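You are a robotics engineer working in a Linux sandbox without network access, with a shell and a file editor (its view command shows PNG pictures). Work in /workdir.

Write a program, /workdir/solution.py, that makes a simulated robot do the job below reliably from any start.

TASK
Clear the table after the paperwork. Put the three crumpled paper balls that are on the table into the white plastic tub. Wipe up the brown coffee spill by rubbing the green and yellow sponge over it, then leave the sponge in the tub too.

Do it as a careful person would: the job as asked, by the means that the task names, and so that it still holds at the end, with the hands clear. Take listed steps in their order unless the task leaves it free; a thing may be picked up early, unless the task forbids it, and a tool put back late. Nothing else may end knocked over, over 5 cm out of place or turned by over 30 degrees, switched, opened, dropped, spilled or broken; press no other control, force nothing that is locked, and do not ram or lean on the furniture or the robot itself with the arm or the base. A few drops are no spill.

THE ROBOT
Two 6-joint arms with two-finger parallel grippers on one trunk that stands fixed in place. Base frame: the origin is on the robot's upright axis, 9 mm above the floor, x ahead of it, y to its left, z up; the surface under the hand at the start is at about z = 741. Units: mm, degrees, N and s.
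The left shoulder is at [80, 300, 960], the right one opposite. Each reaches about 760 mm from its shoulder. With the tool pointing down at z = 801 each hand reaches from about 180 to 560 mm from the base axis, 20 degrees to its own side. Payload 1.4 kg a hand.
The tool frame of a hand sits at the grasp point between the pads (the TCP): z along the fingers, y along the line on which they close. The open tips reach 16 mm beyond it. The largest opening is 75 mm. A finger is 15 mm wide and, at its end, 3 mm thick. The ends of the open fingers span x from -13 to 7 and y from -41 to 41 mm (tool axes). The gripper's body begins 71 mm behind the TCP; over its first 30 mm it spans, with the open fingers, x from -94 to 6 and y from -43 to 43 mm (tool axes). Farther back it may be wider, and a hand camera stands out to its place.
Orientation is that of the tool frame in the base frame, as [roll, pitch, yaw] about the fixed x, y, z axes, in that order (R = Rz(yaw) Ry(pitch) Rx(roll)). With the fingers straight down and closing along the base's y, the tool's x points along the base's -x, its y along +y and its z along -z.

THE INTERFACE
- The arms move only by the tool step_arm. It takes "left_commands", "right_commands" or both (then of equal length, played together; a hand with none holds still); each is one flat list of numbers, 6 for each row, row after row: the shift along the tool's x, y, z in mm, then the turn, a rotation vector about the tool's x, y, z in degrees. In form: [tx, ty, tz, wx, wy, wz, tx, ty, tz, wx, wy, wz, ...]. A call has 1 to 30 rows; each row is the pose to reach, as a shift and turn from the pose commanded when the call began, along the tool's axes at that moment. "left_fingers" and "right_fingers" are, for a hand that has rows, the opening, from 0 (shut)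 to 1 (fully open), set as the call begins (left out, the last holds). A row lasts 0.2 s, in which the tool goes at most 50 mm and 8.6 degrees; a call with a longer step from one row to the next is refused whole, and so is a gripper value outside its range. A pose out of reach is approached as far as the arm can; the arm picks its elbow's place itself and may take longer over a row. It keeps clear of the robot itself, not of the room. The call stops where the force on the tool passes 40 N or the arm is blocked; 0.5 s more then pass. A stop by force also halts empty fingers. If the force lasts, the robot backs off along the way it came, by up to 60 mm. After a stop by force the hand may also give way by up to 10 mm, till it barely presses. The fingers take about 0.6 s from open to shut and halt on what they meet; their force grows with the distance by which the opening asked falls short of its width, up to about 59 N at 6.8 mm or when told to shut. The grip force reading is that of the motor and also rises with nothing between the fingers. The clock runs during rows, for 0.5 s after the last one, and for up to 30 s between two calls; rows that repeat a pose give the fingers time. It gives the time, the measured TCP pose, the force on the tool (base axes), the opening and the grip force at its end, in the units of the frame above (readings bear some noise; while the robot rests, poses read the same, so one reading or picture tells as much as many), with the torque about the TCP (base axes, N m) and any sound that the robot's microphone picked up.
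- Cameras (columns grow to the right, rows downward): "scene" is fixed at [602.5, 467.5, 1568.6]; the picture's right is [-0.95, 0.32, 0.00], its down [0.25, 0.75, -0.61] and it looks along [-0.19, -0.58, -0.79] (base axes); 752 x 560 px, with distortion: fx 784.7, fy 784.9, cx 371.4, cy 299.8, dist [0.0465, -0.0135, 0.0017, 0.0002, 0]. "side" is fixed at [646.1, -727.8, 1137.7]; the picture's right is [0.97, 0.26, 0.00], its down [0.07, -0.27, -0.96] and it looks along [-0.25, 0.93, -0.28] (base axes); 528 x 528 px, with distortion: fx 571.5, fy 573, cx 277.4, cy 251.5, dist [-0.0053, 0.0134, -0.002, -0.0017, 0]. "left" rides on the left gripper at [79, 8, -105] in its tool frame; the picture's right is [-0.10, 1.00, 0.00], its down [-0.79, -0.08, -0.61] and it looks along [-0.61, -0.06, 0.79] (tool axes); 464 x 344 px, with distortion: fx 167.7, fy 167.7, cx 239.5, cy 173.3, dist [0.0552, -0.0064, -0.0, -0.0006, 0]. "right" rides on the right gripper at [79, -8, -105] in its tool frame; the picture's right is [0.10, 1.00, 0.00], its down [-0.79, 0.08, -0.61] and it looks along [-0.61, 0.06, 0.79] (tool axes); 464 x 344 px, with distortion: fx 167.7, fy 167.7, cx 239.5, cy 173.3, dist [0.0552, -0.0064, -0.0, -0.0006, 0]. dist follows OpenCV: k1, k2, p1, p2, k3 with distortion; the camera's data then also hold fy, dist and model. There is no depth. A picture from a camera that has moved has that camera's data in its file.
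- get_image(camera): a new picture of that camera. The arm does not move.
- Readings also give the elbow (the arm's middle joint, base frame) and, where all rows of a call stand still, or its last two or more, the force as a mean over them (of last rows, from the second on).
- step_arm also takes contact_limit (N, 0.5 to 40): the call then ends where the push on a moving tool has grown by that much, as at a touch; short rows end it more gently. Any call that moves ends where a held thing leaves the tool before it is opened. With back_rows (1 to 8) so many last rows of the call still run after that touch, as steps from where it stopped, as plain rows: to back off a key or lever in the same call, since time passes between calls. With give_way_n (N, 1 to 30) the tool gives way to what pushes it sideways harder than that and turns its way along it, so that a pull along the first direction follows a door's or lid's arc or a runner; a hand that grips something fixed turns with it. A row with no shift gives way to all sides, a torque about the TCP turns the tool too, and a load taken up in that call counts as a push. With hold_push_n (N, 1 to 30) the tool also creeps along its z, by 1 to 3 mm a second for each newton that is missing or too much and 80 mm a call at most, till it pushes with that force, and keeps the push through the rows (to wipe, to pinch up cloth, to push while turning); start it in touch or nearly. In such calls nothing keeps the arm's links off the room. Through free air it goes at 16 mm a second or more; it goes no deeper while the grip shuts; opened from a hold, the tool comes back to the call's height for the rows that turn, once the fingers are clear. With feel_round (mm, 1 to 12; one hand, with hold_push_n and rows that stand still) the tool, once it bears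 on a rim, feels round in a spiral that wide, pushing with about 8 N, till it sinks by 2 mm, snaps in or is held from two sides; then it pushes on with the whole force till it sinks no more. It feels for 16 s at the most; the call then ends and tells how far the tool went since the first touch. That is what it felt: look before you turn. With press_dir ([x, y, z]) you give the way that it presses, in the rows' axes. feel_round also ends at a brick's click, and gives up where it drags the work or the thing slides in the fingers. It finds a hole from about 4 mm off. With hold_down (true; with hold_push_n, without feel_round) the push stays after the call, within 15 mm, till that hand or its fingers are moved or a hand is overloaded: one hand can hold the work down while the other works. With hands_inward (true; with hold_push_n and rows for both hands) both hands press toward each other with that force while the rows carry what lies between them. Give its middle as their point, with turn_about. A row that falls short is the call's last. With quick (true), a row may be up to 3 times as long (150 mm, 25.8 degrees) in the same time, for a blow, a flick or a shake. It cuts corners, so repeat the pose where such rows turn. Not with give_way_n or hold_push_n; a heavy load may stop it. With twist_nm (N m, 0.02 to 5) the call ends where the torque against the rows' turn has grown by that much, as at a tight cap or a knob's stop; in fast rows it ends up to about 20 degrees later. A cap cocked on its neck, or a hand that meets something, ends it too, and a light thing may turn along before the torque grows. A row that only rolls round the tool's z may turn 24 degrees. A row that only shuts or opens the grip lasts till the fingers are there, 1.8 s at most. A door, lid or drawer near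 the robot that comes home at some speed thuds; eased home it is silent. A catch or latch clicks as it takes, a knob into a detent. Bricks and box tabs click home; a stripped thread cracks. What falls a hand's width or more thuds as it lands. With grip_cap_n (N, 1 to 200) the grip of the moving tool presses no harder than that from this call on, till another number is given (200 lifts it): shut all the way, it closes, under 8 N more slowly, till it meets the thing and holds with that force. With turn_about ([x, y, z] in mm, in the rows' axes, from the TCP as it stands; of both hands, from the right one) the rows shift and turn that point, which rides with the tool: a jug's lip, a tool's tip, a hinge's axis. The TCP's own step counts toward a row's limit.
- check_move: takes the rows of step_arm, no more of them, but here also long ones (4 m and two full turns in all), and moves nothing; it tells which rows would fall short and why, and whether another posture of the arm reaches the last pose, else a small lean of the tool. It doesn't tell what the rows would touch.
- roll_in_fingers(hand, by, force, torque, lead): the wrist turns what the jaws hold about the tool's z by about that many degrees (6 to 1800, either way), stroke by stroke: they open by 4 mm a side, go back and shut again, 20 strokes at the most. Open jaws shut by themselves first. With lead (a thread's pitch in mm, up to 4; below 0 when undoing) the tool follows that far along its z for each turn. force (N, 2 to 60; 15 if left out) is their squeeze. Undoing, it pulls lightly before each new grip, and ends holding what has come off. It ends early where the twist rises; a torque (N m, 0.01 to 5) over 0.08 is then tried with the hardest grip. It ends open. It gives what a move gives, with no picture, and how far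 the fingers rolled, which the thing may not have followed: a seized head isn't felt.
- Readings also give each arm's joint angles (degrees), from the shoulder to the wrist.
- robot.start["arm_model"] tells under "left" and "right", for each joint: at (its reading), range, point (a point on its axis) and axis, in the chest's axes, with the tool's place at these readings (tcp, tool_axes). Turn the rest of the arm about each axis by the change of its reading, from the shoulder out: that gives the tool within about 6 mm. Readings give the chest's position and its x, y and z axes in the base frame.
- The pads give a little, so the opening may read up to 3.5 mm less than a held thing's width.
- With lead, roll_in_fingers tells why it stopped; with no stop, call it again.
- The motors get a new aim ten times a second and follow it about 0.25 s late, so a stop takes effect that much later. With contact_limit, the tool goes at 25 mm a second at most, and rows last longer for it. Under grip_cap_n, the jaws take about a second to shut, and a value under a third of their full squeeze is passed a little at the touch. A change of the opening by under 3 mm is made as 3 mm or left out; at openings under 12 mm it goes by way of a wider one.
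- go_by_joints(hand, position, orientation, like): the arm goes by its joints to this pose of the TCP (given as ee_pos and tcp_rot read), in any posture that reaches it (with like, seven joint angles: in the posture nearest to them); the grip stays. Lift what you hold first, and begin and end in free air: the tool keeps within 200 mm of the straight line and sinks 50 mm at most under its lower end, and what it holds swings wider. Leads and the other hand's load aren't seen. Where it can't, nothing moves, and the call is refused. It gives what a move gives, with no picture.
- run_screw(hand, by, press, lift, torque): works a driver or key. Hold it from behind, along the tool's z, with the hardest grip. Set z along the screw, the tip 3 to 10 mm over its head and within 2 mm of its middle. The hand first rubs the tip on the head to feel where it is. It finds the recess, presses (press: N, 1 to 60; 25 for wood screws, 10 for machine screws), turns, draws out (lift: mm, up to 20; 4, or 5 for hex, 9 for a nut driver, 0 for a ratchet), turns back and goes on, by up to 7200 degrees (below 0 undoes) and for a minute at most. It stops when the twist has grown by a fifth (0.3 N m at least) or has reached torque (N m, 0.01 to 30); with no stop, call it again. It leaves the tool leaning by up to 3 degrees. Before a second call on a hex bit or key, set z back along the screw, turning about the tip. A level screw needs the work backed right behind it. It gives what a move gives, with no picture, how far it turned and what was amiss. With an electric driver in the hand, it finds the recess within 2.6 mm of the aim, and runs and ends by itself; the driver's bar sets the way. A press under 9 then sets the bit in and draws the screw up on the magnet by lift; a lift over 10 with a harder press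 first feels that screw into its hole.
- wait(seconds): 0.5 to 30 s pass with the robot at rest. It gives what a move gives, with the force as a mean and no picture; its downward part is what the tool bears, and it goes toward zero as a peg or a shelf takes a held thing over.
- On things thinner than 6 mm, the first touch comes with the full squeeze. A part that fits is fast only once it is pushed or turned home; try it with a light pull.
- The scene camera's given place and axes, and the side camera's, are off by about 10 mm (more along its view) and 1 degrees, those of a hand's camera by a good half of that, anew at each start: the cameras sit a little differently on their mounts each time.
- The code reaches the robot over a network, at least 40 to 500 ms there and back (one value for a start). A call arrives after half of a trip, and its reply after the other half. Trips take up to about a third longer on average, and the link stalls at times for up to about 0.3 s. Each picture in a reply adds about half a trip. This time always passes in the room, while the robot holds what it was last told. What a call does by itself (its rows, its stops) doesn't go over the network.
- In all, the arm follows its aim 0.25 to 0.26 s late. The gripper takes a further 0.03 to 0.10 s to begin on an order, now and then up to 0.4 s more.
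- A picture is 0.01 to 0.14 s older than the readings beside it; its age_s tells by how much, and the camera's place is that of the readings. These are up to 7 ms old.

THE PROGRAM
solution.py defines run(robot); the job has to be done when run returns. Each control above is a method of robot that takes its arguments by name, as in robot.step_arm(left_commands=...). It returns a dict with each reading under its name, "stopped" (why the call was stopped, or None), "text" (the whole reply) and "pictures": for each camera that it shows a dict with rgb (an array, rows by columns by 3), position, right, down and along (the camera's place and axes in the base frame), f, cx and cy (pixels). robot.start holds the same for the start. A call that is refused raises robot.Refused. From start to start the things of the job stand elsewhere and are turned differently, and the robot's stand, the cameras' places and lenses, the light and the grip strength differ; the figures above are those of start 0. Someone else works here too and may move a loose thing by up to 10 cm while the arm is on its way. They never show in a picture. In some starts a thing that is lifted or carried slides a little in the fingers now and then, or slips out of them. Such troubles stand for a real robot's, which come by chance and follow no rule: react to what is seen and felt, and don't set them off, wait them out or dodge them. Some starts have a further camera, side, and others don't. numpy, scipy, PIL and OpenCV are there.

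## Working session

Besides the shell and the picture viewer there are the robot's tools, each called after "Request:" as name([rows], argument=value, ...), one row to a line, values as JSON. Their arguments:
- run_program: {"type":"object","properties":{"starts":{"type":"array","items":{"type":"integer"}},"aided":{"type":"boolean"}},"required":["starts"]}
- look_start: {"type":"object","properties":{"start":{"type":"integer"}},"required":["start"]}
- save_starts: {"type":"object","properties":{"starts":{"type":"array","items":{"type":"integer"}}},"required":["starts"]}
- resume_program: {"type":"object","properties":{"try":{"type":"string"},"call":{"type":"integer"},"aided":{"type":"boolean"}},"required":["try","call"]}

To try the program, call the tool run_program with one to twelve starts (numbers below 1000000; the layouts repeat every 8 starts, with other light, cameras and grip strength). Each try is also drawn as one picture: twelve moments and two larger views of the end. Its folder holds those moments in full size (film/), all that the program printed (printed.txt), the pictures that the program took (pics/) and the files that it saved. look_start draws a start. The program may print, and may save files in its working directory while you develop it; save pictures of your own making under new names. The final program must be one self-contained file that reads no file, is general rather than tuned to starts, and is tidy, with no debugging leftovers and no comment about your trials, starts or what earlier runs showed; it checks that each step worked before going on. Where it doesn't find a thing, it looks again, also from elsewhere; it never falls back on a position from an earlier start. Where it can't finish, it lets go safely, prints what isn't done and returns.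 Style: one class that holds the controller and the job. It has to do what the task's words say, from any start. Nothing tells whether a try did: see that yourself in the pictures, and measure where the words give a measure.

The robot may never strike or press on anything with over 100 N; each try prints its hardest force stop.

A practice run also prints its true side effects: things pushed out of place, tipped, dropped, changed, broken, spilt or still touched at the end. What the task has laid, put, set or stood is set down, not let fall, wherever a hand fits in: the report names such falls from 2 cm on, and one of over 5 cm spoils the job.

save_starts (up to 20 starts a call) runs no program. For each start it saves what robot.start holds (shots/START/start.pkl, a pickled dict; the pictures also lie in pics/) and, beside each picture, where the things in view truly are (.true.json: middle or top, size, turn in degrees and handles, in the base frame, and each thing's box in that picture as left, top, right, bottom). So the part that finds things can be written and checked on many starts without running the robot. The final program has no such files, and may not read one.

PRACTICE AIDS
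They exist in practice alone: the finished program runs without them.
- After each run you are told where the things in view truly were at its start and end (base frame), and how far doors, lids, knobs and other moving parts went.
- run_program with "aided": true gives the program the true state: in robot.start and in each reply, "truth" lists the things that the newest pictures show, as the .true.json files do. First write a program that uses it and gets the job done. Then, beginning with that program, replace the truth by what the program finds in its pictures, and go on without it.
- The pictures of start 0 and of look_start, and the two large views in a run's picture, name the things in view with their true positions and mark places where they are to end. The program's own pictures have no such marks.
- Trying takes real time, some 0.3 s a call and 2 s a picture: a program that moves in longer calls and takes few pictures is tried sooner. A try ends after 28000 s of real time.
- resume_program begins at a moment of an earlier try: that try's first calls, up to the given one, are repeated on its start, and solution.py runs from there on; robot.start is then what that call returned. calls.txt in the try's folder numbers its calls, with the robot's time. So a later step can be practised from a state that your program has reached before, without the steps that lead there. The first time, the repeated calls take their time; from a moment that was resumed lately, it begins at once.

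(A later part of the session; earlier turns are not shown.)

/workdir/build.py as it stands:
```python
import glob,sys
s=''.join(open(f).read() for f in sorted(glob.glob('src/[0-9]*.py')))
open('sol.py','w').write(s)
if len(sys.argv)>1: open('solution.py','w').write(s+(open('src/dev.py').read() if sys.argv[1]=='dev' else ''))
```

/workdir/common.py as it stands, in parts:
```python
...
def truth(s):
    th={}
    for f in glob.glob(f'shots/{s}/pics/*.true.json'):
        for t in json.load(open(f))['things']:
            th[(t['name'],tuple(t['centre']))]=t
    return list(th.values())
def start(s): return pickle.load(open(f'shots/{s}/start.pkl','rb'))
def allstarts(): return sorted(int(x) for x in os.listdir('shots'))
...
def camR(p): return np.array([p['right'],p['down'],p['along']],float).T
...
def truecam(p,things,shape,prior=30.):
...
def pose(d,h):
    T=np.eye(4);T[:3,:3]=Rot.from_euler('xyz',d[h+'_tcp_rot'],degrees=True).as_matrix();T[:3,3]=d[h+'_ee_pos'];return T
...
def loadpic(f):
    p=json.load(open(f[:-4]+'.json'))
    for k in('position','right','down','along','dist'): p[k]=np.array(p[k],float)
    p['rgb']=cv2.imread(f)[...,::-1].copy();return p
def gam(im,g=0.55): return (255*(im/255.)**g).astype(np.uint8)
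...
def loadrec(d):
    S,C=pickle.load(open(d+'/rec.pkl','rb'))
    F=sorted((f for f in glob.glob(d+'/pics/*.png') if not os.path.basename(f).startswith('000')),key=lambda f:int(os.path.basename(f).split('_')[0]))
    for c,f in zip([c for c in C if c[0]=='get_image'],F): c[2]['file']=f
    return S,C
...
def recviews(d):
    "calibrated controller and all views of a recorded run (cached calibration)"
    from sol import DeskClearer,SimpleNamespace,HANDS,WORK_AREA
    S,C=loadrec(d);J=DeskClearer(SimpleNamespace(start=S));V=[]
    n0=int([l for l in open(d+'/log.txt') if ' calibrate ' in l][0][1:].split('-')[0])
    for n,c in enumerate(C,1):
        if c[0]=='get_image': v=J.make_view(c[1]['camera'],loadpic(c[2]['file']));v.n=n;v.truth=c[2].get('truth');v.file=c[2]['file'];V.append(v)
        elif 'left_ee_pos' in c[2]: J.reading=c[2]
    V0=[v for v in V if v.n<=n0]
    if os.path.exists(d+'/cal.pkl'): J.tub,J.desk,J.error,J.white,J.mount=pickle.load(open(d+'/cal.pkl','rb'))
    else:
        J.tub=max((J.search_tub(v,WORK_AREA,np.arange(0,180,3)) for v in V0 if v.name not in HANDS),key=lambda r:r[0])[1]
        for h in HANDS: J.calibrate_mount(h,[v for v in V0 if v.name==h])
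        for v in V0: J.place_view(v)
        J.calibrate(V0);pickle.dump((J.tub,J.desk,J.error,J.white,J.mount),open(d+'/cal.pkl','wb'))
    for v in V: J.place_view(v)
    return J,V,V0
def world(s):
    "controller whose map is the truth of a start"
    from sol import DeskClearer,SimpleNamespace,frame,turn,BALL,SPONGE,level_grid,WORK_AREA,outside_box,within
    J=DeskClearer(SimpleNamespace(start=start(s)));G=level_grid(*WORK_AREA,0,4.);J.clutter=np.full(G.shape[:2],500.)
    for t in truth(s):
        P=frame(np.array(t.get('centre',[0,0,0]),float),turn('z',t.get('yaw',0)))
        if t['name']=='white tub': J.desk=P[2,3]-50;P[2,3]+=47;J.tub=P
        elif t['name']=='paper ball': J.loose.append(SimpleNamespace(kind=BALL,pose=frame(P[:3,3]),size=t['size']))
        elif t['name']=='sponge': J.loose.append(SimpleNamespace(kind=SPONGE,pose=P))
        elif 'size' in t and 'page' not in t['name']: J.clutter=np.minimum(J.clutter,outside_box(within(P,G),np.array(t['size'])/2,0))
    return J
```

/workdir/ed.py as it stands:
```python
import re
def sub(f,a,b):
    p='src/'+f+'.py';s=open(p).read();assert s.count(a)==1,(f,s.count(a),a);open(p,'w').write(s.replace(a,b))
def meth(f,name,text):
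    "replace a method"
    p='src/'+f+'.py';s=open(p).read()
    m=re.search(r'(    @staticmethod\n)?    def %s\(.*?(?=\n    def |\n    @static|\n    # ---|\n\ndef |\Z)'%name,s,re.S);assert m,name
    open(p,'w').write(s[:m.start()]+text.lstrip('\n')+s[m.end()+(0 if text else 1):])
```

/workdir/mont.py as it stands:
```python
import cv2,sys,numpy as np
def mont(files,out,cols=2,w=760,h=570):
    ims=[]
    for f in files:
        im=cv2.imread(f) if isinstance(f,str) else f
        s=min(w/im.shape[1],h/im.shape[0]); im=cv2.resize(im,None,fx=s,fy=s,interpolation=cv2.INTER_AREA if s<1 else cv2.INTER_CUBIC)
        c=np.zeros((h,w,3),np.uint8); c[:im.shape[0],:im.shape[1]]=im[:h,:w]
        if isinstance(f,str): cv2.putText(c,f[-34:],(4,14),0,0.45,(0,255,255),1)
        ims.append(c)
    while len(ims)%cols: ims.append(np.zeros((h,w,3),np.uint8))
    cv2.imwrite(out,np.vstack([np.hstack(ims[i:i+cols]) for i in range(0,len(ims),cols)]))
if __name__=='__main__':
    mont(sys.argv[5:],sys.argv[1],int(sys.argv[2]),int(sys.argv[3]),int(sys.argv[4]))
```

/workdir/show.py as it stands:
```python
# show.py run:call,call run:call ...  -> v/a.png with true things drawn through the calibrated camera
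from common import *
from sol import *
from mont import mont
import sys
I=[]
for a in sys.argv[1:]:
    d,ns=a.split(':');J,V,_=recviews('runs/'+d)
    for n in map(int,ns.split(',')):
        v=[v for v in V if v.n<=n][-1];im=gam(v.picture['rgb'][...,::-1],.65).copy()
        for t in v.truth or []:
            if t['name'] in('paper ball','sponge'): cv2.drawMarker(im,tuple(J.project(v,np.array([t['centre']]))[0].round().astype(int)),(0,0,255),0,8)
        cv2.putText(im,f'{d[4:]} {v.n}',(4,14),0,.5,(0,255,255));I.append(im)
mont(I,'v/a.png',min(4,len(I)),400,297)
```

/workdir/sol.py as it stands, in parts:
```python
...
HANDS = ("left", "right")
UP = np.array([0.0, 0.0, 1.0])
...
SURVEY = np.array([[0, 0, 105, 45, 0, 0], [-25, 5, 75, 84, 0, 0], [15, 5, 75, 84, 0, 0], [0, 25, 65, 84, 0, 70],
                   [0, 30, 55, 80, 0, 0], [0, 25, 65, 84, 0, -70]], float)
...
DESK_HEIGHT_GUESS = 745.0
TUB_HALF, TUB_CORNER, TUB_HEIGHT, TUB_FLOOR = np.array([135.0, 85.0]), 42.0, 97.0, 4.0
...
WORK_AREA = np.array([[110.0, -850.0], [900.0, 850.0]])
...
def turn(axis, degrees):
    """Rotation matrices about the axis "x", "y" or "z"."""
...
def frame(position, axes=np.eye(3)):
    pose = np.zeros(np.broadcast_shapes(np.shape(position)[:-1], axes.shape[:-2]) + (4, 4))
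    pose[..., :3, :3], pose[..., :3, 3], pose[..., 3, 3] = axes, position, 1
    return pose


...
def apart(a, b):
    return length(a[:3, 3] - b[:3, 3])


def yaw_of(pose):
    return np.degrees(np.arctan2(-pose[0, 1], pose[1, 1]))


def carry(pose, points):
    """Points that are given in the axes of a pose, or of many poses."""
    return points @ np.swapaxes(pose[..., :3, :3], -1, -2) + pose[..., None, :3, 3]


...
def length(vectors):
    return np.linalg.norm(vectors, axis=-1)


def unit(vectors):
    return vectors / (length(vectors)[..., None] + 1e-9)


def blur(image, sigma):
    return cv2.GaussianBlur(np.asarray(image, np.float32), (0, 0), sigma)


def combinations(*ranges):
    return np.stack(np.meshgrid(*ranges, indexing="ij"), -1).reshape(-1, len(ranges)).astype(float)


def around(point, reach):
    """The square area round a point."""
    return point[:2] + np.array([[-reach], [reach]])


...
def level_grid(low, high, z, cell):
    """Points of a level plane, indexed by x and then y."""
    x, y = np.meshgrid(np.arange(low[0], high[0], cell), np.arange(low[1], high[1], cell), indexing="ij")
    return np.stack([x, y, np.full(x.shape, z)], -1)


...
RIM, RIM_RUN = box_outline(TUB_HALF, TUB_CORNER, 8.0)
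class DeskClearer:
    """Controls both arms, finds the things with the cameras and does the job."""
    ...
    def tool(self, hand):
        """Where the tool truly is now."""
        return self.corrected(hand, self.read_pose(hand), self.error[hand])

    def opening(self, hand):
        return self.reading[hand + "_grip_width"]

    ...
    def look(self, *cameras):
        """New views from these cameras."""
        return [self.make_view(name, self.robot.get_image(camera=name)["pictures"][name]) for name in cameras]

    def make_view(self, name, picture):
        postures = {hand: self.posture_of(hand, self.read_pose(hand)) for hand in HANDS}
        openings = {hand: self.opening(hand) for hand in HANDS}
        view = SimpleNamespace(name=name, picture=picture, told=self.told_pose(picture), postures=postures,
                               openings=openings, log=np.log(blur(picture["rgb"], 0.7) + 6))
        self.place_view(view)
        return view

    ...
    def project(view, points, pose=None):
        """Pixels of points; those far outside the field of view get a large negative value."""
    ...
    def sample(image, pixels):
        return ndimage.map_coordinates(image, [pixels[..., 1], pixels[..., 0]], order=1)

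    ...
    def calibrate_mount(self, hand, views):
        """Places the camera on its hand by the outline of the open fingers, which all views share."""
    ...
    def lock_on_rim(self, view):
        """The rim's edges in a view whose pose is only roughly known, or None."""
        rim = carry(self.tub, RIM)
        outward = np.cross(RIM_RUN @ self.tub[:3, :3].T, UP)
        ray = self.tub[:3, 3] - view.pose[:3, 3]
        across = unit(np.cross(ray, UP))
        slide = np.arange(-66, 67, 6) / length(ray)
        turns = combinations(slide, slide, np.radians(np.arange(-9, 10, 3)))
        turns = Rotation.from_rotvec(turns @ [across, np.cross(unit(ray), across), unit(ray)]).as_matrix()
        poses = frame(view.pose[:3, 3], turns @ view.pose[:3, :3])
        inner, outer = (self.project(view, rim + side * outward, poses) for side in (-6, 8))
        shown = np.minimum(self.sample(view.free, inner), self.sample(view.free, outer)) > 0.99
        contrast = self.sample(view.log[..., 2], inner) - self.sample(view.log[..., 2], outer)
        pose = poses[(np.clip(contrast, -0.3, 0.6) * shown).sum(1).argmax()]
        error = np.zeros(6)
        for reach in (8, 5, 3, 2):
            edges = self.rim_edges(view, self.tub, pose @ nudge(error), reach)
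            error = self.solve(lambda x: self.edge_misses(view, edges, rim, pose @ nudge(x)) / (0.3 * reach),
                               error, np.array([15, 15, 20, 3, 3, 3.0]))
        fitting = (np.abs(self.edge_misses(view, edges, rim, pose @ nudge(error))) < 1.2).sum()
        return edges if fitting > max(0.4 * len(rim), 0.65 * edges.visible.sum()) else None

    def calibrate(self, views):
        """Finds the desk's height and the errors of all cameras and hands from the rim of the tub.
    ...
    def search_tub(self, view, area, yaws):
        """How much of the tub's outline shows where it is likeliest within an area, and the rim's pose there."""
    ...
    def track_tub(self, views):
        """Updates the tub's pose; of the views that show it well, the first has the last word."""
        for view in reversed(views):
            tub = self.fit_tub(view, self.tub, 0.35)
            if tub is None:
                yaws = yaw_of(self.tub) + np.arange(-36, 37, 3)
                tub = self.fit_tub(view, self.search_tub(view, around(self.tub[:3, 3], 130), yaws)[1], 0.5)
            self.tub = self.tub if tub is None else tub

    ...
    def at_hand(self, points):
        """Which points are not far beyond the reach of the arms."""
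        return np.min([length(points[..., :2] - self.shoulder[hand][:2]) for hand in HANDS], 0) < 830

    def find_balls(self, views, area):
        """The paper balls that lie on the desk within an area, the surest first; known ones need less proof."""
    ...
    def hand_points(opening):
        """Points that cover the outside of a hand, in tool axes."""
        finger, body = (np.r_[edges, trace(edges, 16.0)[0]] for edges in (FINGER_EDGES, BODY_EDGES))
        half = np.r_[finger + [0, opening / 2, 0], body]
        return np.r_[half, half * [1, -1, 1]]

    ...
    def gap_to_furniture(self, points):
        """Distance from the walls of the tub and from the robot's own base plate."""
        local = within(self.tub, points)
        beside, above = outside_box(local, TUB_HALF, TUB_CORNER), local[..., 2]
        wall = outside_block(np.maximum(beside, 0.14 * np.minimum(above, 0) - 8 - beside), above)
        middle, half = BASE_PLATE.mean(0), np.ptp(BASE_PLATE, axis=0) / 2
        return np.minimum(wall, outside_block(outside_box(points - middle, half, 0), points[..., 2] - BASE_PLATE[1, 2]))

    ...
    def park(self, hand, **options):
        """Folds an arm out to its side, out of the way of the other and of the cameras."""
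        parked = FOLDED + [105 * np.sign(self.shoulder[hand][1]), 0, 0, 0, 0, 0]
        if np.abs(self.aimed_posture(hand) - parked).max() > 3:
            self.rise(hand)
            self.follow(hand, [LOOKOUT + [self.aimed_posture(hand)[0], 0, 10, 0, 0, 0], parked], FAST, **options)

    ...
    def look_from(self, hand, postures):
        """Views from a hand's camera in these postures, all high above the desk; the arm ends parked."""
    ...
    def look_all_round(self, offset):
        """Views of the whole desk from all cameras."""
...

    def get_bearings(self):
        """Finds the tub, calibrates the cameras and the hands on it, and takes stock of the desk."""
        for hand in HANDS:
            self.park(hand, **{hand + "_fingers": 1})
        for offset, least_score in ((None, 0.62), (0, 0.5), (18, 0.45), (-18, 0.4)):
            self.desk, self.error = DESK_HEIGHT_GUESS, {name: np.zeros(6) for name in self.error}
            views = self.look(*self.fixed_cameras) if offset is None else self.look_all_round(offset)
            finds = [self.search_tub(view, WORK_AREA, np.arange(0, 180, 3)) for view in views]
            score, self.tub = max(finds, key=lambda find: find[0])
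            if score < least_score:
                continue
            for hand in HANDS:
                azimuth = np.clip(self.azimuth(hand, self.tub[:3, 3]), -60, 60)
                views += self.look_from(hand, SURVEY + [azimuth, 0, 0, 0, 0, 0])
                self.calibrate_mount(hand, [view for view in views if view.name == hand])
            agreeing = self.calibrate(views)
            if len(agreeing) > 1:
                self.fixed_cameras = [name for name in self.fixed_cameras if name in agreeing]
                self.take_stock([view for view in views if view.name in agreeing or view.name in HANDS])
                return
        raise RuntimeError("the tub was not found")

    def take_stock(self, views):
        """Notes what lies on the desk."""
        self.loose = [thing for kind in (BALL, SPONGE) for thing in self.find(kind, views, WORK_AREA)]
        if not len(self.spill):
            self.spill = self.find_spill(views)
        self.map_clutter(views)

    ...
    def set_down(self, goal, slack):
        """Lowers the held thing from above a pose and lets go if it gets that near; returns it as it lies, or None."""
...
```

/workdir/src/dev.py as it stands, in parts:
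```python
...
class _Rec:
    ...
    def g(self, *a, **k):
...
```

```bash
cd /workdir; cat > t34.py <<'E'
# when did things move? (between pictures), with the log lines in between
from common import *
import sys,re
for d in sorted(sum((glob.glob('runs/'+a+'*') for a in sys.argv[1:]),[])):
    S,C=loadrec(d);L=open(d+'/log.txt').read().split('\n');last=None
    for n,c in enumerate(C,1):
        if c[0]!='get_image': continue
        for t in c[2].get('truth') or []:
            if t['name']=='white tub':
                p=np.r_[t['centre'][:2],t['yaw']%180]
                if last and np.abs((p-last[1]+90)%180-90).max()>2:
                    print(d[9:],last[0],n,((p-last[1]+90)%180-90).astype(int),'tub',p.astype(int),[re.sub(r'#\d+-| f=.*tool|-> None| trail.*\] F| 45 ->','',l)[:90] for l in L if (m:=re.match(r'#\d+-(\d+) (set_down|set_fingers \w+ 0|rub)',l)) and last[0]<int(m[1])<=n])
                last=(n,p)
E
python t34.py 011 012; for s in 200 201 202 203 204 205 206 207; do echo -n "$s: "; ./ev 012_start$s; done
```

```text
start200 109 117 [ 2 -4  0] tub [355 153   4] ['115 set_down (331 185 779|-71 t15) B(330 191 781|-71 t0) votes=5.0 ']
start200 154 164 [ 0 -6 -1] tub [355 147   3] ['160 set_down (405 171 789|13 t36) S(406 171 781|13 t0) votes=5.0 ']
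start202 79 87 [ 1 -5  1] tub [355 209   7] ['85 set_down (330 239 769|-77 t15) B(330 244 778|-76 t0) votes=5.0 ']
start203 129 148 [ 1  4 -1] tub [396 143   1] ['134 set_fingers right 0 14.0  w=40.3 (313 -16 781|31 t21)[-0.7, -0.8, 1.6]', '146 rub arr(12, 4, 4)  ']
start203 156 166 [ 0 -8 -3] tub [396 135 178] ['162 set_down (445 134 797|100 t31) S(449 135 791|99 t0) votes=5.0 ']
start204 104 112 [ 6 -1  1] tub [ 446 -202  142] ['110 set_down (482 -231 771|-45 t30) B(481 -224 781|-44 t0) votes=5.0 ']
start204 145 153 [7 1 2] tub [ 453 -201  144] ['151 set_down (494 -236 789|120 t9) S(501 -233 795|120 t0) votes=5.0 ']
start205 161 171 [ 0 -7 -1] tub [379 150   2] ['167 set_down (428 174 798|11 t36) S(434 176 792|11 t0) votes=5.0 ']
start207 108 116 [10 -8  2] tub [402 143   8] ['114 set_down (365 178 764|-70 t20) B(368 185 778|-70 t0) votes=5.0 ']
start207 153 163 [ 2 -8 -3] tub [404 135   5] ['159 set_down (453 153 787|-7 t41) S(450 154 772|-7 t0) votes=5.0 ']
200: #118 count_in_tub kind3 -> 3  #148 cof(0, 3)  #165 count_in_tub kind1 -> 1  
201: #176 count_in_tub kind3 -> 3  #205 cof(0, 3)  #212 relay [397 253 851] -> None  #243 count_in_tub kind1 -> 1  
202: #113 count_in_tub kind3 -> 2  #132 stock [S(287 -71 763|23 t0)][417 -97 748] #135 count_in_tub kind3 -> 3  #164 cof(0, 3)  #171 relay [356 211 845] -> None  #202 count_in_tub kind1 -> 1  
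203: #120 count_in_tub kind3 -> 3  #150 cof(0, 3)  #167 count_in_tub kind1 -> 1  
204: #113 count_in_tub kind3 -> 3  #139 cof(0, 3)  #154 count_in_tub kind1 -> 1  
205: #125 count_in_tub kind3 -> 3  #155 cof(0, 3)  #172 count_in_tub kind1 -> 1  
206: #113 count_in_tub kind3 -> 3  #142 cof(4, 3)  #153 cof(0, 3)  #160 relay [431 218 837] -> None  #191 count_in_tub kind1 -> 1  
207: #117 count_in_tub kind3 -> 4  #147 cof(0, 3)  #164 count_in_tub kind1 -> 1  
```

```bash
cd /workdir && cat > t35.py <<'E'
# at each release in the tub: model gap to the believed tub, nearest hand point; believed vs true tub
from common import *
from sol import *
import sys,re
np.set_printoptions(precision=0,suppress=True,linewidth=200)
for d in sorted(sum((glob.glob('runs/'+a+'*') for a in sys.argv[1:]),[])):
    S,C=loadrec(d);L=open(d+'/log.txt').read().split('\n');J=DeskClearer(SimpleNamespace(start=S))
    E=eval(re.search(r"\{'left': \[.*",[l for l in L if ' calibrate ' in l][-1])[0]);J.error.update({h:np.array(E[h]) for h in E})
    def tt(n,step):
        while True:
            for t in (C[n][2].get('truth') or []) if C[n][0]=='get_image' else []:
                if t['name']=='white tub': return np.r_[t['centre'],t['yaw']%180]+[0,0,47,0]
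            n+=step
    for l in L:
        if m:=re.search(r'track_tub.*\((\S+) (\S+) (\d+)\|(\S+)',l): x=np.array(m.groups(),float);J.tub=frame(x[:3],turn('z',x[3]))
        if m:=re.match(r'#(\d+)-(\d+) set_down.* 45 ->',l):
            n=int(m[1])+3;h=[k for k in C[n-1][1] if 'commands' in k][0][:-9];J.reading=C[n-1][2];T=J.tool(h);P=J.hand_points(J.opening(h));g=J.gap_to_furniture(carry(T,P))
            print(d[14:],n,h[0],'y%.0f t%.0f'%(yaw_of(T),np.degrees(np.arccos(-T[2,2]))),'gap %.0f'%g.min(),P[g.argmin()],'tuberr',(x-tt(n,-1)+90)%180-90,'moved',((tt(n,1)-tt(n,-1)+90)%180-90)[[0,1,3]])
E
python t35.py 012
```

```text
200 58 l y4 t10 gap 20 [  7. -56. -60.] tuberr [-6.  1. -1.  0.] moved [0. 0. 0.]
200 85 r y89 t15 gap 19 [  8. -44. -62.] tuberr [-7.  3. -1.  0.] moved [0. 0. 0.]
200 112 l y-71 t15 gap 15 [-95. -34. -50.] tuberr [-1.  6. -1.  0.] moved [ 2. -4.  0.]
200 157 r y13 t36 gap 10 [  7. -63. -60.] tuberr [-6.  1. -1. -1.] moved [ 0. -6. -1.]
201 120 l y6 t0 gap 19 [  7. -56. -60.] tuberr [ 0. -7.  3. -1.] moved [0. 0. 0.]
201 145 l y-69 t20 gap 15 [  8.  44. -90.] tuberr [ 2. -3.  3. -1.] moved [0. 0. 0.]
201 170 l y80 t15 gap 17 [  7. -56. -60.] tuberr [ 0. -9.  3. -1.] moved [0. 0. 0.]
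201 237 l y-68 t20 gap 13 [-87. -42. -48.] tuberr [ 2. -5.  3.  0.] moved [0. 0. 0.]
202 57 l y-2 t5 gap 14 [ 100.  -23. -116.] tuberr [-5. -3. -3. -1.] moved [0. 0. 0.]
202 82 l y-77 t15 gap 17 [  43.   -7. -106.] tuberr [-1.  2. -3. -1.] moved [ 1. -5.  1.]
202 107 l y87 t14 gap 18 [-95.  34. -50.] tuberr [-3. -3. -3. -1.] moved [1. 0. 0.]
202 196 l y-77 t20 gap 14 [-87. -42. -48.] tuberr [ 1.  3. -3.  0.] moved [0. 0. 0.]
203 58 l y4 t0 gap 18 [  7. -56. -60.] tuberr [-7.  1.  0.  0.] moved [0. 0. 0.]
203 86 r y84 t20 gap 25 [-87.  35. -48.] tuberr [-10.   7.   0.   0.] moved [0. 0. 0.]
203 114 l y-71 t21 gap 18 [  59.   -8. -106.] tuberr [-5. 10.  0.  0.] moved [0. 0. 0.]
203 159 r y99 t32 gap 12 [  8.  44. -90.] tuberr [-5.  3.  0.  0.] moved [ 0. -8. -3.]
204 57 r y-45 t4 gap 19 [  7.  56. -60.] tuberr [-1.  9. -2.  0.] moved [0. 0. 0.]
204 82 r y45 t15 gap 19 [  8. -44. -90.] tuberr [ 1.  5. -2.  0.] moved [0. 0. 0.]
204 107 r y-45 t31 gap 14 [  7.  56. -60.] tuberr [ 0.  5. -2.  0.] moved [ 6. -1.  1.]
204 148 r y120 t11 gap 6 [-95. -46. -56.] tuberr [ 4.  4. -2.  0.] moved [7. 1. 2.]
205 65 l y6 t0 gap 19 [  7. -56. -60.] tuberr [-7. -1. -1. -1.] moved [0. 0. 0.]
205 92 r y85 t15 gap 22 [  7. -56. -60.] tuberr [-8.  6. -1.  0.] moved [0. 0. 0.]
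205 119 l y-69 t15 gap 15 [-95. -34. -50.] tuberr [-4.  4. -1. -1.] moved [ 1. -1.  0.]
205 164 r y11 t37 gap 12 [  7. -64. -60.] tuberr [-5.  2. -1. -1.] moved [ 0. -7. -1.]
206 57 l y3 t0 gap 19 [  7. -56. -60.] tuberr [-2. -7. -1.  0.] moved [0. 0. 0.]
206 82 l y-73 t20 gap 17 [  7.  56. -60.] tuberr [ 1. -1. -1. -1.] moved [1. 0. 0.]
206 107 l y77 t19 gap 18 [  7. -56. -60.] tuberr [ 1. -9. -1. -1.] moved [0. 0. 0.]
206 185 l y-71 t20 gap 10 [-87. -42. -48.] tuberr [ 1. -3. -1.  1.] moved [0. 0. 0.]
207 58 r y25 t21 gap 16 [  7.  56. -60.] tuberr [-5. 12. -2.  1.] moved [ 1. -1.  0.]
207 83 r y84 t31 gap 12 [  43.    7. -106.] tuberr [-2.  7. -2.  0.] moved [-2.  1.  0.]
207 111 l y-70 t21 gap 10 [  43.   -7. -106.] tuberr [-7. 11. -2. -1.] moved [10. -8.  2.]
207 156 r y-7 t41 gap 12 [-34. -57. -59.] tuberr [-7.  6. -2. -1.] moved [ 2. -8. -3.]
```

```bash
cd /workdir && python show.py 012_start203:148,155,166 012_start204:144,153 012_start207:152,163 012_start205:171; ./lg 012_start203 150 | tail -14;  ./lg 012_start204 150 | tail -5
```

```text
#120 stow kind3 -> True 
#120 plan r(304 -29 783|30 t11) c10.3 T11.3 
#120 plan l(303 -27 780|-150 t5) c4.0 T13.8 
#126 refind [right, scene] -> S(303 -25 770|31 t0) 
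#126 plan r(307 -23 783|31 t20) c10.1 T10.9 
#129 close_look right S(303 -25 770|31 t0) -> (309 -18 770|31 t0) 
#134 fing right 0 14.0 w=40.3 f=8.8 tool (313 -16 781|31 t21) trail [-1 -2 -4] F[-0.7, -0.8, 1.6]
#136 pick_up right S(303 -28 770|30 t0) -> True Srg[8 0 9]
#146 rub arr(12, 4, 4) -> None 
#150 coffee_left [right, right] -> arr(0, 3) 
#150 wipe -> True 
#162 set_down (445 134 797|100 t31) 45 -> S(449 135 791|99 t0) v5.0 
#167 count_in_tub kind1 -> 1 
#167 stow kind1 -> True 
#139 coffee_left [right, right] -> arr(0, 3) 
#139 wipe -> True 
#151 set_down (494 -236 789|120 t9) 45 -> S(501 -233 795|120 t0) v5.0 
#154 count_in_tub kind1 -> 1 
#154 stow kind1 -> True 
```

View /workdir/v/a.png

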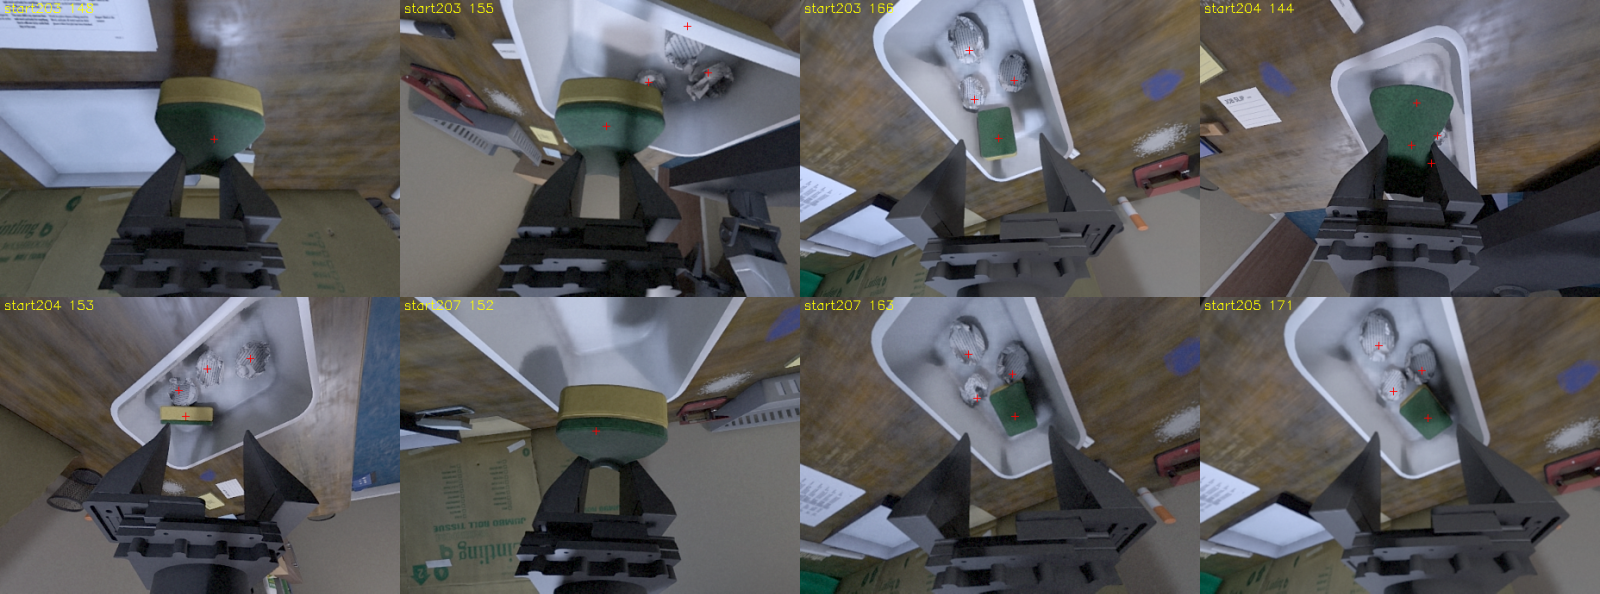

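```bash
cd /workdir && ./lg 012_start201 220 | head -6; python - <<'E'
from common import *
from sol import *
from mont import mont
np.set_printoptions(precision=0,suppress=True,linewidth=200)
S,C=loadrec('runs/012_start201');J=DeskClearer(SimpleNamespace(start=S));print(S['pictures']['scene']['position'])
I=[]
for n,c in enumerate(C[:70],1):
    if c[0]=='get_image':
        sc,T=J.search_tub(J.make_view(c[1]['camera'],loadpic(c[2]['file'])),WORK_AREA,np.arange(0,180,3));print(n,c[1]['camera'],round(sc,2),T[:2,3],end=';')
        I.append(gam(cv2.imread(c[2]['file']),.7))
    else: J.reading=c[2]
mont(I[:12],'v/a.png',4,400,297)
E
```

```text
#52 calibrate -> {'left'} (394 -501 793|91 t0){'left': [2.1, 2.6, 6.3, -0.1, 0.2, -2.1], 'right': [-2.5, -2.4, -4.4, -3.7, 0.8, -3.4]}
#97 calibrate -> {'side', 'left', 'right', 'scene'} (397 244 851|6 t0){'left': [3.6, -4.2, 1.2, 2.3, -1.8, 0.8], 'right': [-3.1, 3.3, -1.5, 0.5, 2.2, 2.6]}
#97 take_stock -> None [B(558 14 775) v18.8, B(718 223 775) v17.9, B(638 -9 775) v9.2, S(450 86 769|80 t0)][462 -68 754]
#97 plan l(564 11 778|-30 t30) c0.5 T0.2 
#97 plan r(565 18 778|32 t40) c0.8 T9.8 
#97 plan l(727 221 778|-7 t52) c1.3 T1.4 
[ 872. -451. 1572.]
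5 scene 0.48 [362. 282.];6 side 0.59 [426. 246.];7 scene 0.48 [362. 282.];8 side 0.59 [426. 246.];10 left 0.7 [406. 266.];12 left 0.75 [434. 254.];14 left 0.68 [442. 242.];18 right 0.83 [ 322. -466.];20 right 0.66 [ 358. -454.];22 right 0.62 [430. 230.];27 left 0.54 [ 342. -338.];29 left 0.67 [ 586. -346.];31 left 0.63 [ 630. -282.];33 left 0.71 [ 338. -386.];35 left 0.48 [ 358. -366.];37 left 0.44 [ 378. -366.];41 right 0.46 [ 334. -458.];43 right 0.65 [ 330. -494.];45 right 0.61 [ 382. -462.];47 right 0.76 [ 362. -518.];49 right 0.58 [ 578. -450.];51 right 0.62 [ 386. -466.];53 scene 0.48 [362. 282.];54 side 0.59 [426. 246.];56 left 0.5 [434. 702.];58 left 0.88 [414. 258.];60 left 0.88 [ 346. -314.];63 right 0.76 [ 318. -470.];65 right 0.83 [ 326. -462.];67 right 0.7 [422. 234.];70 left 0.57 [438. 250.];
```

View /workdir/v/a.png

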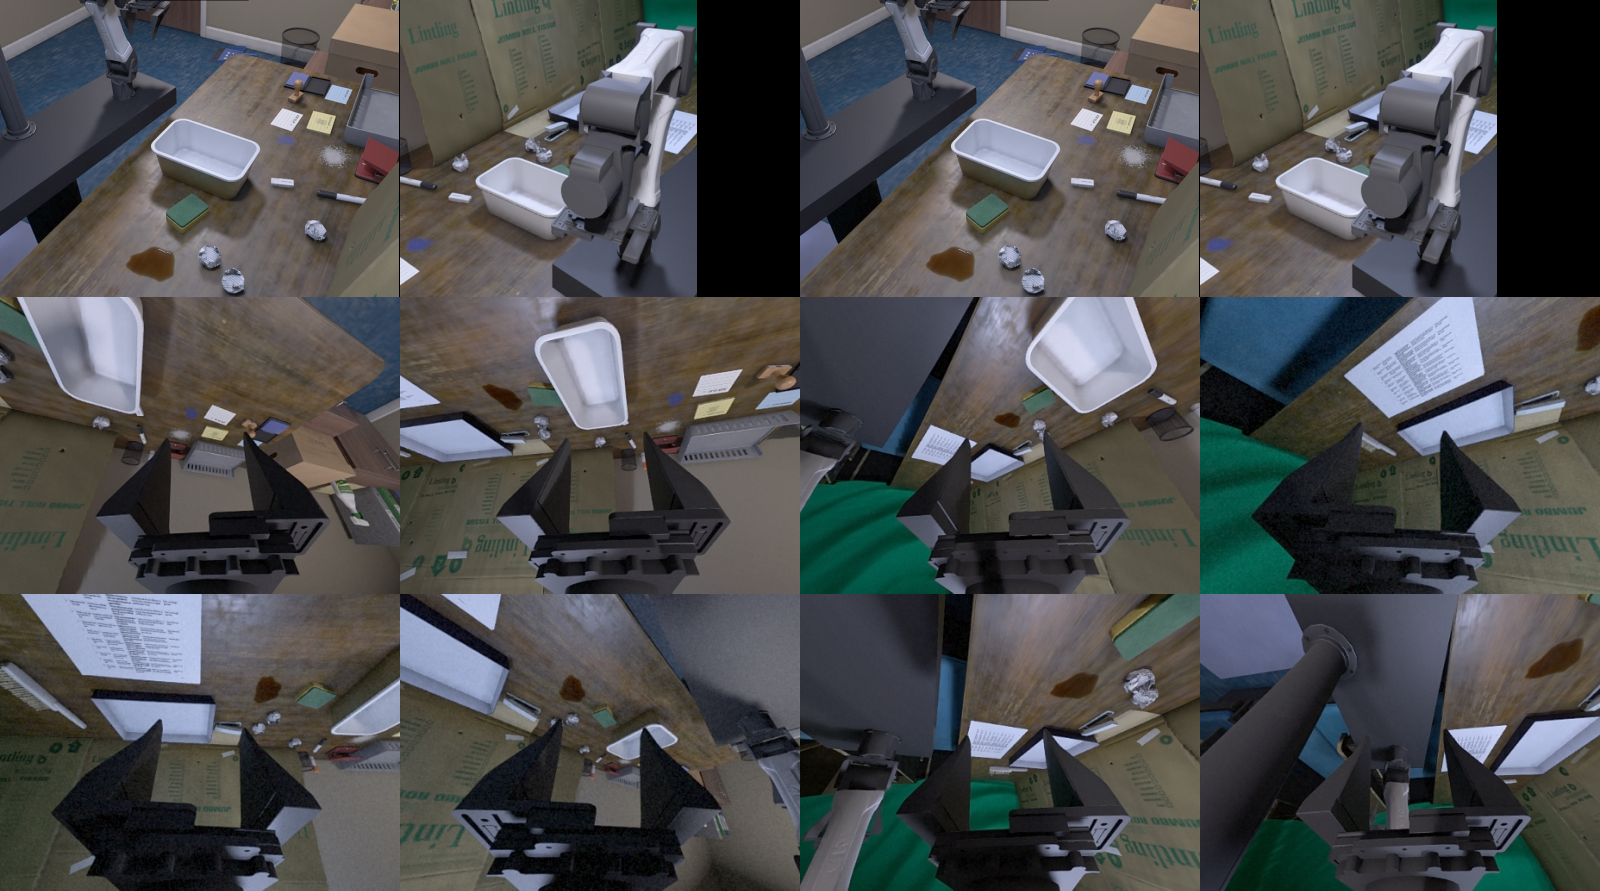

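```bash
cd /workdir && python - <<'E'
from ed import *
sub('3see','''        return edges if fitting > max(''','''        self.dbg = fitting / len(rim), fitting / max(edges.visible.sum(), 1)
        return edges if fitting > max(''')
E
python build.py; cat > t36.py <<'E'
# tub candidates per uncalibrated view: search score, lock share, truth
from common import *
from sol import *
from multiprocessing import Pool
def f(a):
    V=[]
    if isinstance(a,int):
        S=start(a);J=DeskClearer(SimpleNamespace(start=S));V=[J.make_view(n,p) for n,p in S['pictures'].items() if n not in HANDS];T=truth(a)
    else:
        S,C=loadrec(a);J=DeskClearer(SimpleNamespace(start=S));T=[t for c in C[:30] for t in c[2].get('truth') or []]
        for n,c in enumerate(C[:68 if a[-3:] in('201','105') else 10],1):
            if c[0]=='get_image': V.append(J.make_view(c[1]['camera'],loadpic(c[2]['file'])))
            else: J.reading=c[2]
    c=[t['centre'] for t in T if t['name']=='white tub'][0];o=[]
    for v in V:
        F=[]
        for dz in (0,-.05,.05):
            J.desk=750+dz*(v.pose[2,3]-847);F.append(J.search_tub(v,WORK_AREA,np.arange(0,180,3)))
        sc,J.tub=max(F,key=lambda f:f[0]);J.lock_on_rim(v)
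        o.append((a,v.name,F[0][0],sc,*J.dbg,length(J.tub[:2,3]-c[:2])<120))
    return o
A=[d for d in sorted(glob.glob('runs/01*'))]+allstarts()
with Pool(2) as p: R=sum(p.map(f,A),[])
pickle.dump(R,open('v/t36.pkl','wb'))
E
time python t36.py; python - <<'E'
import pickle,numpy as np
R=pickle.load(open('/workdir/v/t36.pkl','rb'))
np.set_printoptions(precision=2,suppress=True,linewidth=200)
for nm in (('scene',),('side',),('left','right')):
  for ok in (1,0):
    X=np.array([r[2:6] for r in R if r[1] in nm and r[6]==ok])
    if len(X): print(nm,ok,len(X),*np.percentile(X,[0,10,50,90,100],axis=0).T)
print([(r[0],r[1],np.array(r[2:6])) for r in R if not r[6] and r[4]>.4])
E
```

```text
('scene',) 1 62 [0.5  0.53 0.8  0.94 0.97] [0.5  0.61 0.9  0.95 0.97] [0.49 0.61 0.88 0.97 1.  ] [0.8  0.87 0.94 0.98 1.  ]
('scene',) 0 20 [0.38 0.43 0.5  0.56 0.61] [0.42 0.47 0.53 0.61 0.65] [0.24 0.34 0.42 0.54 0.6 ] [0.31 0.35 0.49 0.58 0.67]
('side',) 1 33 [0.34 0.37 0.61 0.89 0.95] [0.35 0.38 0.63 0.91 0.95] [0.37 0.4  0.77 0.96 0.97] [0.42 0.7  0.93 0.97 1.  ]
('side',) 0 49 [0.23 0.3  0.43 0.58 0.7 ] [0.23 0.33 0.47 0.6  0.72] [0.06 0.14 0.28 0.64 0.69] [0.14 0.18 0.3  0.72 0.87]
('left', 'right') 1 43 [0.43 0.47 0.61 0.79 0.91] [0.45 0.52 0.66 0.87 0.96] [0.29 0.58 0.7  0.89 0.94] [0.58 0.86 0.96 1.   1.  ]
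('left', 'right') 0 37 [0.35 0.38 0.56 0.77 0.9 ] [0.37 0.4  0.63 0.8  0.94] [0.33 0.37 0.64 0.86 0.93] [0.36 0.49 0.84 0.93 0.94]
[('runs/010_start10', 'left', array([0.76, 0.85, 0.86, 0.86])), ('runs/010_start59', 'side', array([0.43, 0.48, 0.53, 0.53])), ('runs/010_start7', 'left', array([0.65, 0.7 , 0.59, 0.9 ])), ('runs/011_start105', 'left', array([0.51, 0.52, 0.47, 0.49])), ('runs/011_start105', 'right', array([0.46, 0.5 , 0.5 , 0.5 ])), ('runs/011_start105', 'left', array([0.54, 0.54, 0.5 , 0.5 ])), ('runs/011_start105', 'left', array([0.55, 0.67, 0.86, 0.9 ])), ('runs/011_start124', 'left', array([0.74, 0.75, 0.87, 0.87])), ('runs/011_start130', 'left', array([0.57, 0.65, 0.93, 0.93])), ('runs/012_start200', 'left', array([0.51, 0.62, 0.87, 0.93])), ('runs/012_start201', 'right', array([0.85, 0.85, 0.8 , 0.85])), ('runs/012_start201', 'right', array([0.66, 0.66, 0.64, 0.71])), ('runs/012_start201', 'left', array([0.56, 0.59, 0.57, 0.87])), ('runs/012_start201', 'left', array([0.66, 0.66, 0.73, 0.86])), ('runs/012_start201', 'left', array([0.64, 0.68, 0.65, 0.94])), ('runs/012_start201', 'left', array([0.71, 0.75, 0.69, 0.84])), ('runs/012_start201', 'left', array([0.49, 0.55, 0.54, 0.9 ])), ('runs/012_start201', 'left', array([0.44, 0.51, 0.48, 0.84])), ('runs/012_start201', 'right', array([0.48, 0.63, 0.69, 0.76])), ('runs/012_start201', 'right', array([0.64, 0.65, 0.57, 0.81])), ('runs/012_start201', 'right', array([0.63, 0.63, 0.6 , 0.66])), ('runs/012_start201', 'right', array([0.75, 0.75, 0.7 , 0.84])), ('runs/012_start201', 'right', array([0.55, 0.6 , 0.61, 0.68])), ('runs/012_start201', 'right', array([0.6 , 0.63, 0.61, 0.91])), ('runs/012_start201', 'left', array([0.47, 0.48, 0.41, 0.45])), ('runs/012_start201', 'left', array([0.9 , 0.94, 0.85, 0.85])),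 ('runs/012_start201', 'right', array([0.77, 0.77, 0.7 , 0.84])), ('runs/012_start201', 'right', array([0.86, 0.86, 0.78, 0.81])), ('runs/012_start202', 'left', array([0.53, 0.53, 0.69, 0.8 ])), ('runs/012_start202', 'left', array([0.54, 0.59, 0.57, 0.87])), ('runs/012_start205', 'left', array([0.54, 0.56, 0.74, 0.93])), ('runs/012_start205', 'left', array([0.59, 0.66, 0.82, 0.87])), ('runs/012_start207', 'left', array([0.67, 0.68, 0.8 , 0.94])), (3, 'scene', array([0.59, 0.65, 0.5 , 0.5 ])), (8, 'scene', array([0.52, 0.56, 0.45, 0.45])), (11, 'scene', array([0.54, 0.55, 0.45, 0.54])), (15, 'scene', array([0.49, 0.5 , 0.49, 0.49])), (15, 'side', array([0.53, 0.53, 0.47, 0.7 ])), (17, 'side', array([0.49, 0.5 , 0.51, 0.51])), (18, 'side', array([0.4 , 0.4 , 0.43, 0.43])), (21, 'scene', array([0.55, 0.64, 0.43, 0.43])), (23, 'side', array([0.53, 0.58, 0.51, 0.51])), (24, 'side', array([0.7 , 0.72, 0.68, 0.87])), (26, 'scene', array([0.48, 0.49, 0.41, 0.67])), (26, 'side', array([0.48, 0.57, 0.69, 0.77])), (30, 'side', array([0.4 , 0.42, 0.41, 0.77])), (31, 'side', array([0.62, 0.62, 0.59, 0.59])), (33, 'side', array([0.53, 0.59, 0.55, 0.55])), (34, 'scene', array([0.56, 0.58, 0.57, 0.57])), (39, 'side', array([0.55, 0.58, 0.63, 0.63])), (40, 'side', array([0.48, 0.49, 0.51, 0.51])), (41, 'side', array([0.61, 0.65, 0.6 , 0.6 ])), (43, 'scene', array([0.61, 0.61, 0.53, 0.53])), (43, 'side', array([0.61, 0.62, 0.56, 0.85])), (44, 'scene', array([0.5 , 0.56, 0.48, 0.48])), (46, 'side', array([0.59, 0.71, 0.65, 0.82])), (47, 'scene', array([0.49, 0.53, 0.46, 0.46])), (50, 'side', array([0.58, 0.59, 0.65, 0.65])), (54, 'side', array([0.56, 0.58, 0.66, 0.66])), (56, 'scene', array([0.53, 0.6 , 0.6 , 0.6 ]))]
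real	3m15.072s
user	6m21.339s
sys	0m1.797s
```

```bash
cd /workdir && python - <<'E'
from ed import *
sub('3see','''        self.dbg = fitting / len(rim), fitting / max(edges.visible.sum(), 1)
''','')
meth('3see','search_tub','''
    def search_tub(self, view, area, yaws, sizes):
        """The likeliest pose of the tub's rim within an area, and how much of its outline shows there."""
        cell = 4.0
        grid = level_grid(area[0] - 160, area[1] + 160, self.desk + TUB_HEIGHT, cell)
        pixels = self.project(view, grid)
        shown = ndimage.binary_erosion(self.sample(view.free, pixels) > 0.99, iterations=2)
        shown &= unit(view.pose[:3, 3] - grid)[..., 2] > 0.25
        slopes = np.stack(np.gradient(blur(self.sample(view.log[..., 2], pixels), 1.0)), -1)
        slopes *= (shown / np.hypot(length(slopes), 0.1))[..., None]
        middles = grid[40:-40, 40:-40]
        reachable = self.at_hand(middles)
        best = SimpleNamespace(score=-1.0)
        for yaw, size in combinations(yaws, sizes):
            axes, kernel = turn("z", yaw), np.zeros((81, 81, 2), np.float32)
            spots = np.round(size * RIM @ axes.T / cell).astype(int) + 40
            np.add.at(kernel, (spots[:, 0], spots[:, 1]), np.cross(UP, RIM_RUN @ axes.T)[:, :2] / len(RIM))
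            score = cv2.matchTemplate(slopes, kernel, cv2.TM_CCORR) * reachable
            peak = np.unravel_index(score.argmax(), score.shape)
            if score[peak] > best.score:
                best = SimpleNamespace(score=score[peak], pose=frame(middles[peak], axes))
        return best

    def spot_tub(self, views):
        """Of what each uncalibrated view takes for the tub, that which the others bear out best."""
        finds = [self.search_tub(view, WORK_AREA, np.arange(0, 180, 3), [0.95, 1, 1.05]) for view in views]
        return max(finds, key=lambda a: a.score + sum(b.score ** 2 for b in finds if apart(a.pose, b.pose) < 80))
''')
sub('3see','around(self.tub[:3, 3], 130), yaws)[1], 0.5)','around(self.tub[:3, 3], 130), yaws, [1]).pose, 0.5)')
meth('7job','get_bearings','''
    def get_bearings(self):
        """Finds the tub, calibrates the cameras and the hands on it, and takes stock of the desk."""
        for hand in HANDS:
            self.park(hand, **{hand + "_fingers": 1})
        for offset in (None, 0, 18, -18):
            self.desk, self.error = DESK_HEIGHT_GUESS, {name: np.zeros(6) for name in self.error}
            views = self.look(*self.fixed_cameras) if offset is None else self.look_all_round(offset)
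            spotted = self.spot_tub(views)
            if offset is None and spotted.score < 0.75:
                continue
            self.tub = spotted.pose
            for hand in HANDS:
                azimuth = np.clip(self.azimuth(hand, self.tub[:3, 3]), -60, 60)
                views += self.look_from(hand, SURVEY + [azimuth, 0, 0, 0, 0, 0])
                self.calibrate_mount(hand, [view for view in views if view.name == hand])
            agreeing = self.calibrate(views)
            if len(agreeing) > 1 and abs(self.desk - DESK_HEIGHT_GUESS) < 35:
                self.fixed_cameras = [name for name in self.fixed_cameras if name in agreeing]
                self.take_stock([view for view in views if view.name in agreeing or view.name in HANDS])
                return
        raise RuntimeError("the tub was not found")
''')
s=open('common.py').read()
s=s.replace("J.tub=max((J.search_tub(v,WORK_AREA,np.arange(0,180,3)) for v in V0 if v.name not in HANDS),key=lambda r:r[0])[1]","J.tub=J.spot_tub([v for v in V0 if v.name not in HANDS] if n0<40 else V0[-20:]).pose").replace("if ' calibrate ' in l][0][1:]","if ' calibrate ' in l][-1][1:]").replace("V0=[v for v in V if v.n<=n0]","V0=[v for v in V if v.n<=n0][-20:]")
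open('common.py','w').write(s)
E
python build.py dev; cat > t37.py <<'E'
from common import *
from sol import *
import time
np.set_printoptions(precision=0,suppress=True,linewidth=200)
for d,groups in (('012_start201',[(5,6),(7,22),(9,22),(53,67),(55,67)]),('011_start105',[(5,6),(7,21),(23,37)])):
    S,C=loadrec('runs/'+d);J=DeskClearer(SimpleNamespace(start=S));V={}
    for n,c in enumerate(C[:68],1):
        if c[0]=='get_image': V[n]=J.make_view(c[1]['camera'],loadpic(c[2]['file']))
        else: J.reading=c[2]
    for a,b in groups:
        t=time.time();f=J.spot_tub([v for n,v in V.items() if a<=n<=b]);print(d,a,b,round(f.score,2),f.pose[:2,3],round(time.time()-t))
E
python t37.py
```

```text
012_start201 5 6 0.91 [374. 282.] 3
012_start201 7 22 0.95 [422. 254.] 12
012_start201 9 22 0.95 [422. 254.] 9
012_start201 53 67 0.91 [374. 282.] 11
012_start201 55 67 0.91 [418. 258.] 8
011_start105 5 6 0.48 [ 486. -578.] 3
011_start105 7 21 0.79 [ 474. -130.] 11
011_start105 23 37 0.63 [ 474. -122.] 11
```

```bash
cd /workdir; python - <<'E'
from common import *
np.set_printoptions(precision=1,suppress=True,linewidth=200)
X=[]
for d in sorted(glob.glob('runs/01*')):
    S,C=loadrec(d)
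    for c in C[4:6]:
      if c[0]=='get_image':
        p=loadpic(c[2]['file']);x,nk,nb,rms,sd=truecam(p,c[2]['truth'],p['rgb'].shape)
        if nk>=3: print(d[5:],c[1]['camera'],x[:3]@camR(p),x[3:],nk,round(rms,1),sd[:3])
E
```

```text
(no output)
```

```bash
cd /workdir && python - <<'E'
from common import *
from sol import *
np.set_printoptions(precision=1,suppress=True,linewidth=200)
for d in sorted(glob.glob('runs/012*')):
    J,V,V0=recviews(d)
    T={(t['name'],tuple(t['centre'])) for v in V0 for t in v.truth or [] if 'centre' in t}
    B=np.array([c for n,c in T if n=='paper ball']);tub=[c for n,c in T if n=='white tub'][0]
    print(d[-3:],J.error['scene'],'tub',(J.tub[:3,3]-tub-[0,0,47]).round(),[(b.pose[:3,3]-B[length(B-b.pose[:3,3]).argmin()]).round()[:2] for b in J.find_balls(V0,WORK_AREA)[:3]])
E
```

```text
200 [ -1.8  -2.  -13.5   0.1  -1.1   0.5] tub [-6. -0. -1.] [array([-10.,  -3.]), array([-14.,   3.]), array([-14.,  -3.])]
201 [ 4.7 -7.6 31.  -1.4 -0.3  0.6] tub [-5. -8.  3.] [array([-20.,  -4.]), array([-24., -10.]), array([-16.,  -4.])]
202 [-1.  -3.8 -1.  -0.1 -0.5  1.2] tub [ 1.  1. -3.] [array([-1., -2.]), array([-9.,  6.]), array([-7., -6.])]
203 [ 2.3 -0.5  3.1 -0.9  0.5 -0.1] tub [-7.  3.  0.] [array([-12.,   0.]), array([-26.,   3.]), array([-21.,   7.])]
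204 [ -2.  -13.8   2.5  -0.    0.4   0.4] tub [ 2.  6. -2.] [array([-12.,  17.]), array([-1., 12.]), array([-7., 27.])]
205 [ 2.8 -0.3  8.1 -0.1  0.8 -0.1] tub [-4.  2. -1.] [array([-10.,  -6.]), array([-13.,   4.]), array([-10.,  -5.])]
206 [ 4.1 -2.6 17.4 -0.5 -0.2  0.5] tub [-2. -6. -1.] [array([-9., -8.]), array([-12.,  -5.]), array([-18.,  -2.])]
207 [ 2.2 -3.4 16.9  0.4 -0.   0. ] tub [-7.  8. -2.] [array([-14.,   6.]), array([-15.,   9.]), array([-21.,   8.])]
```

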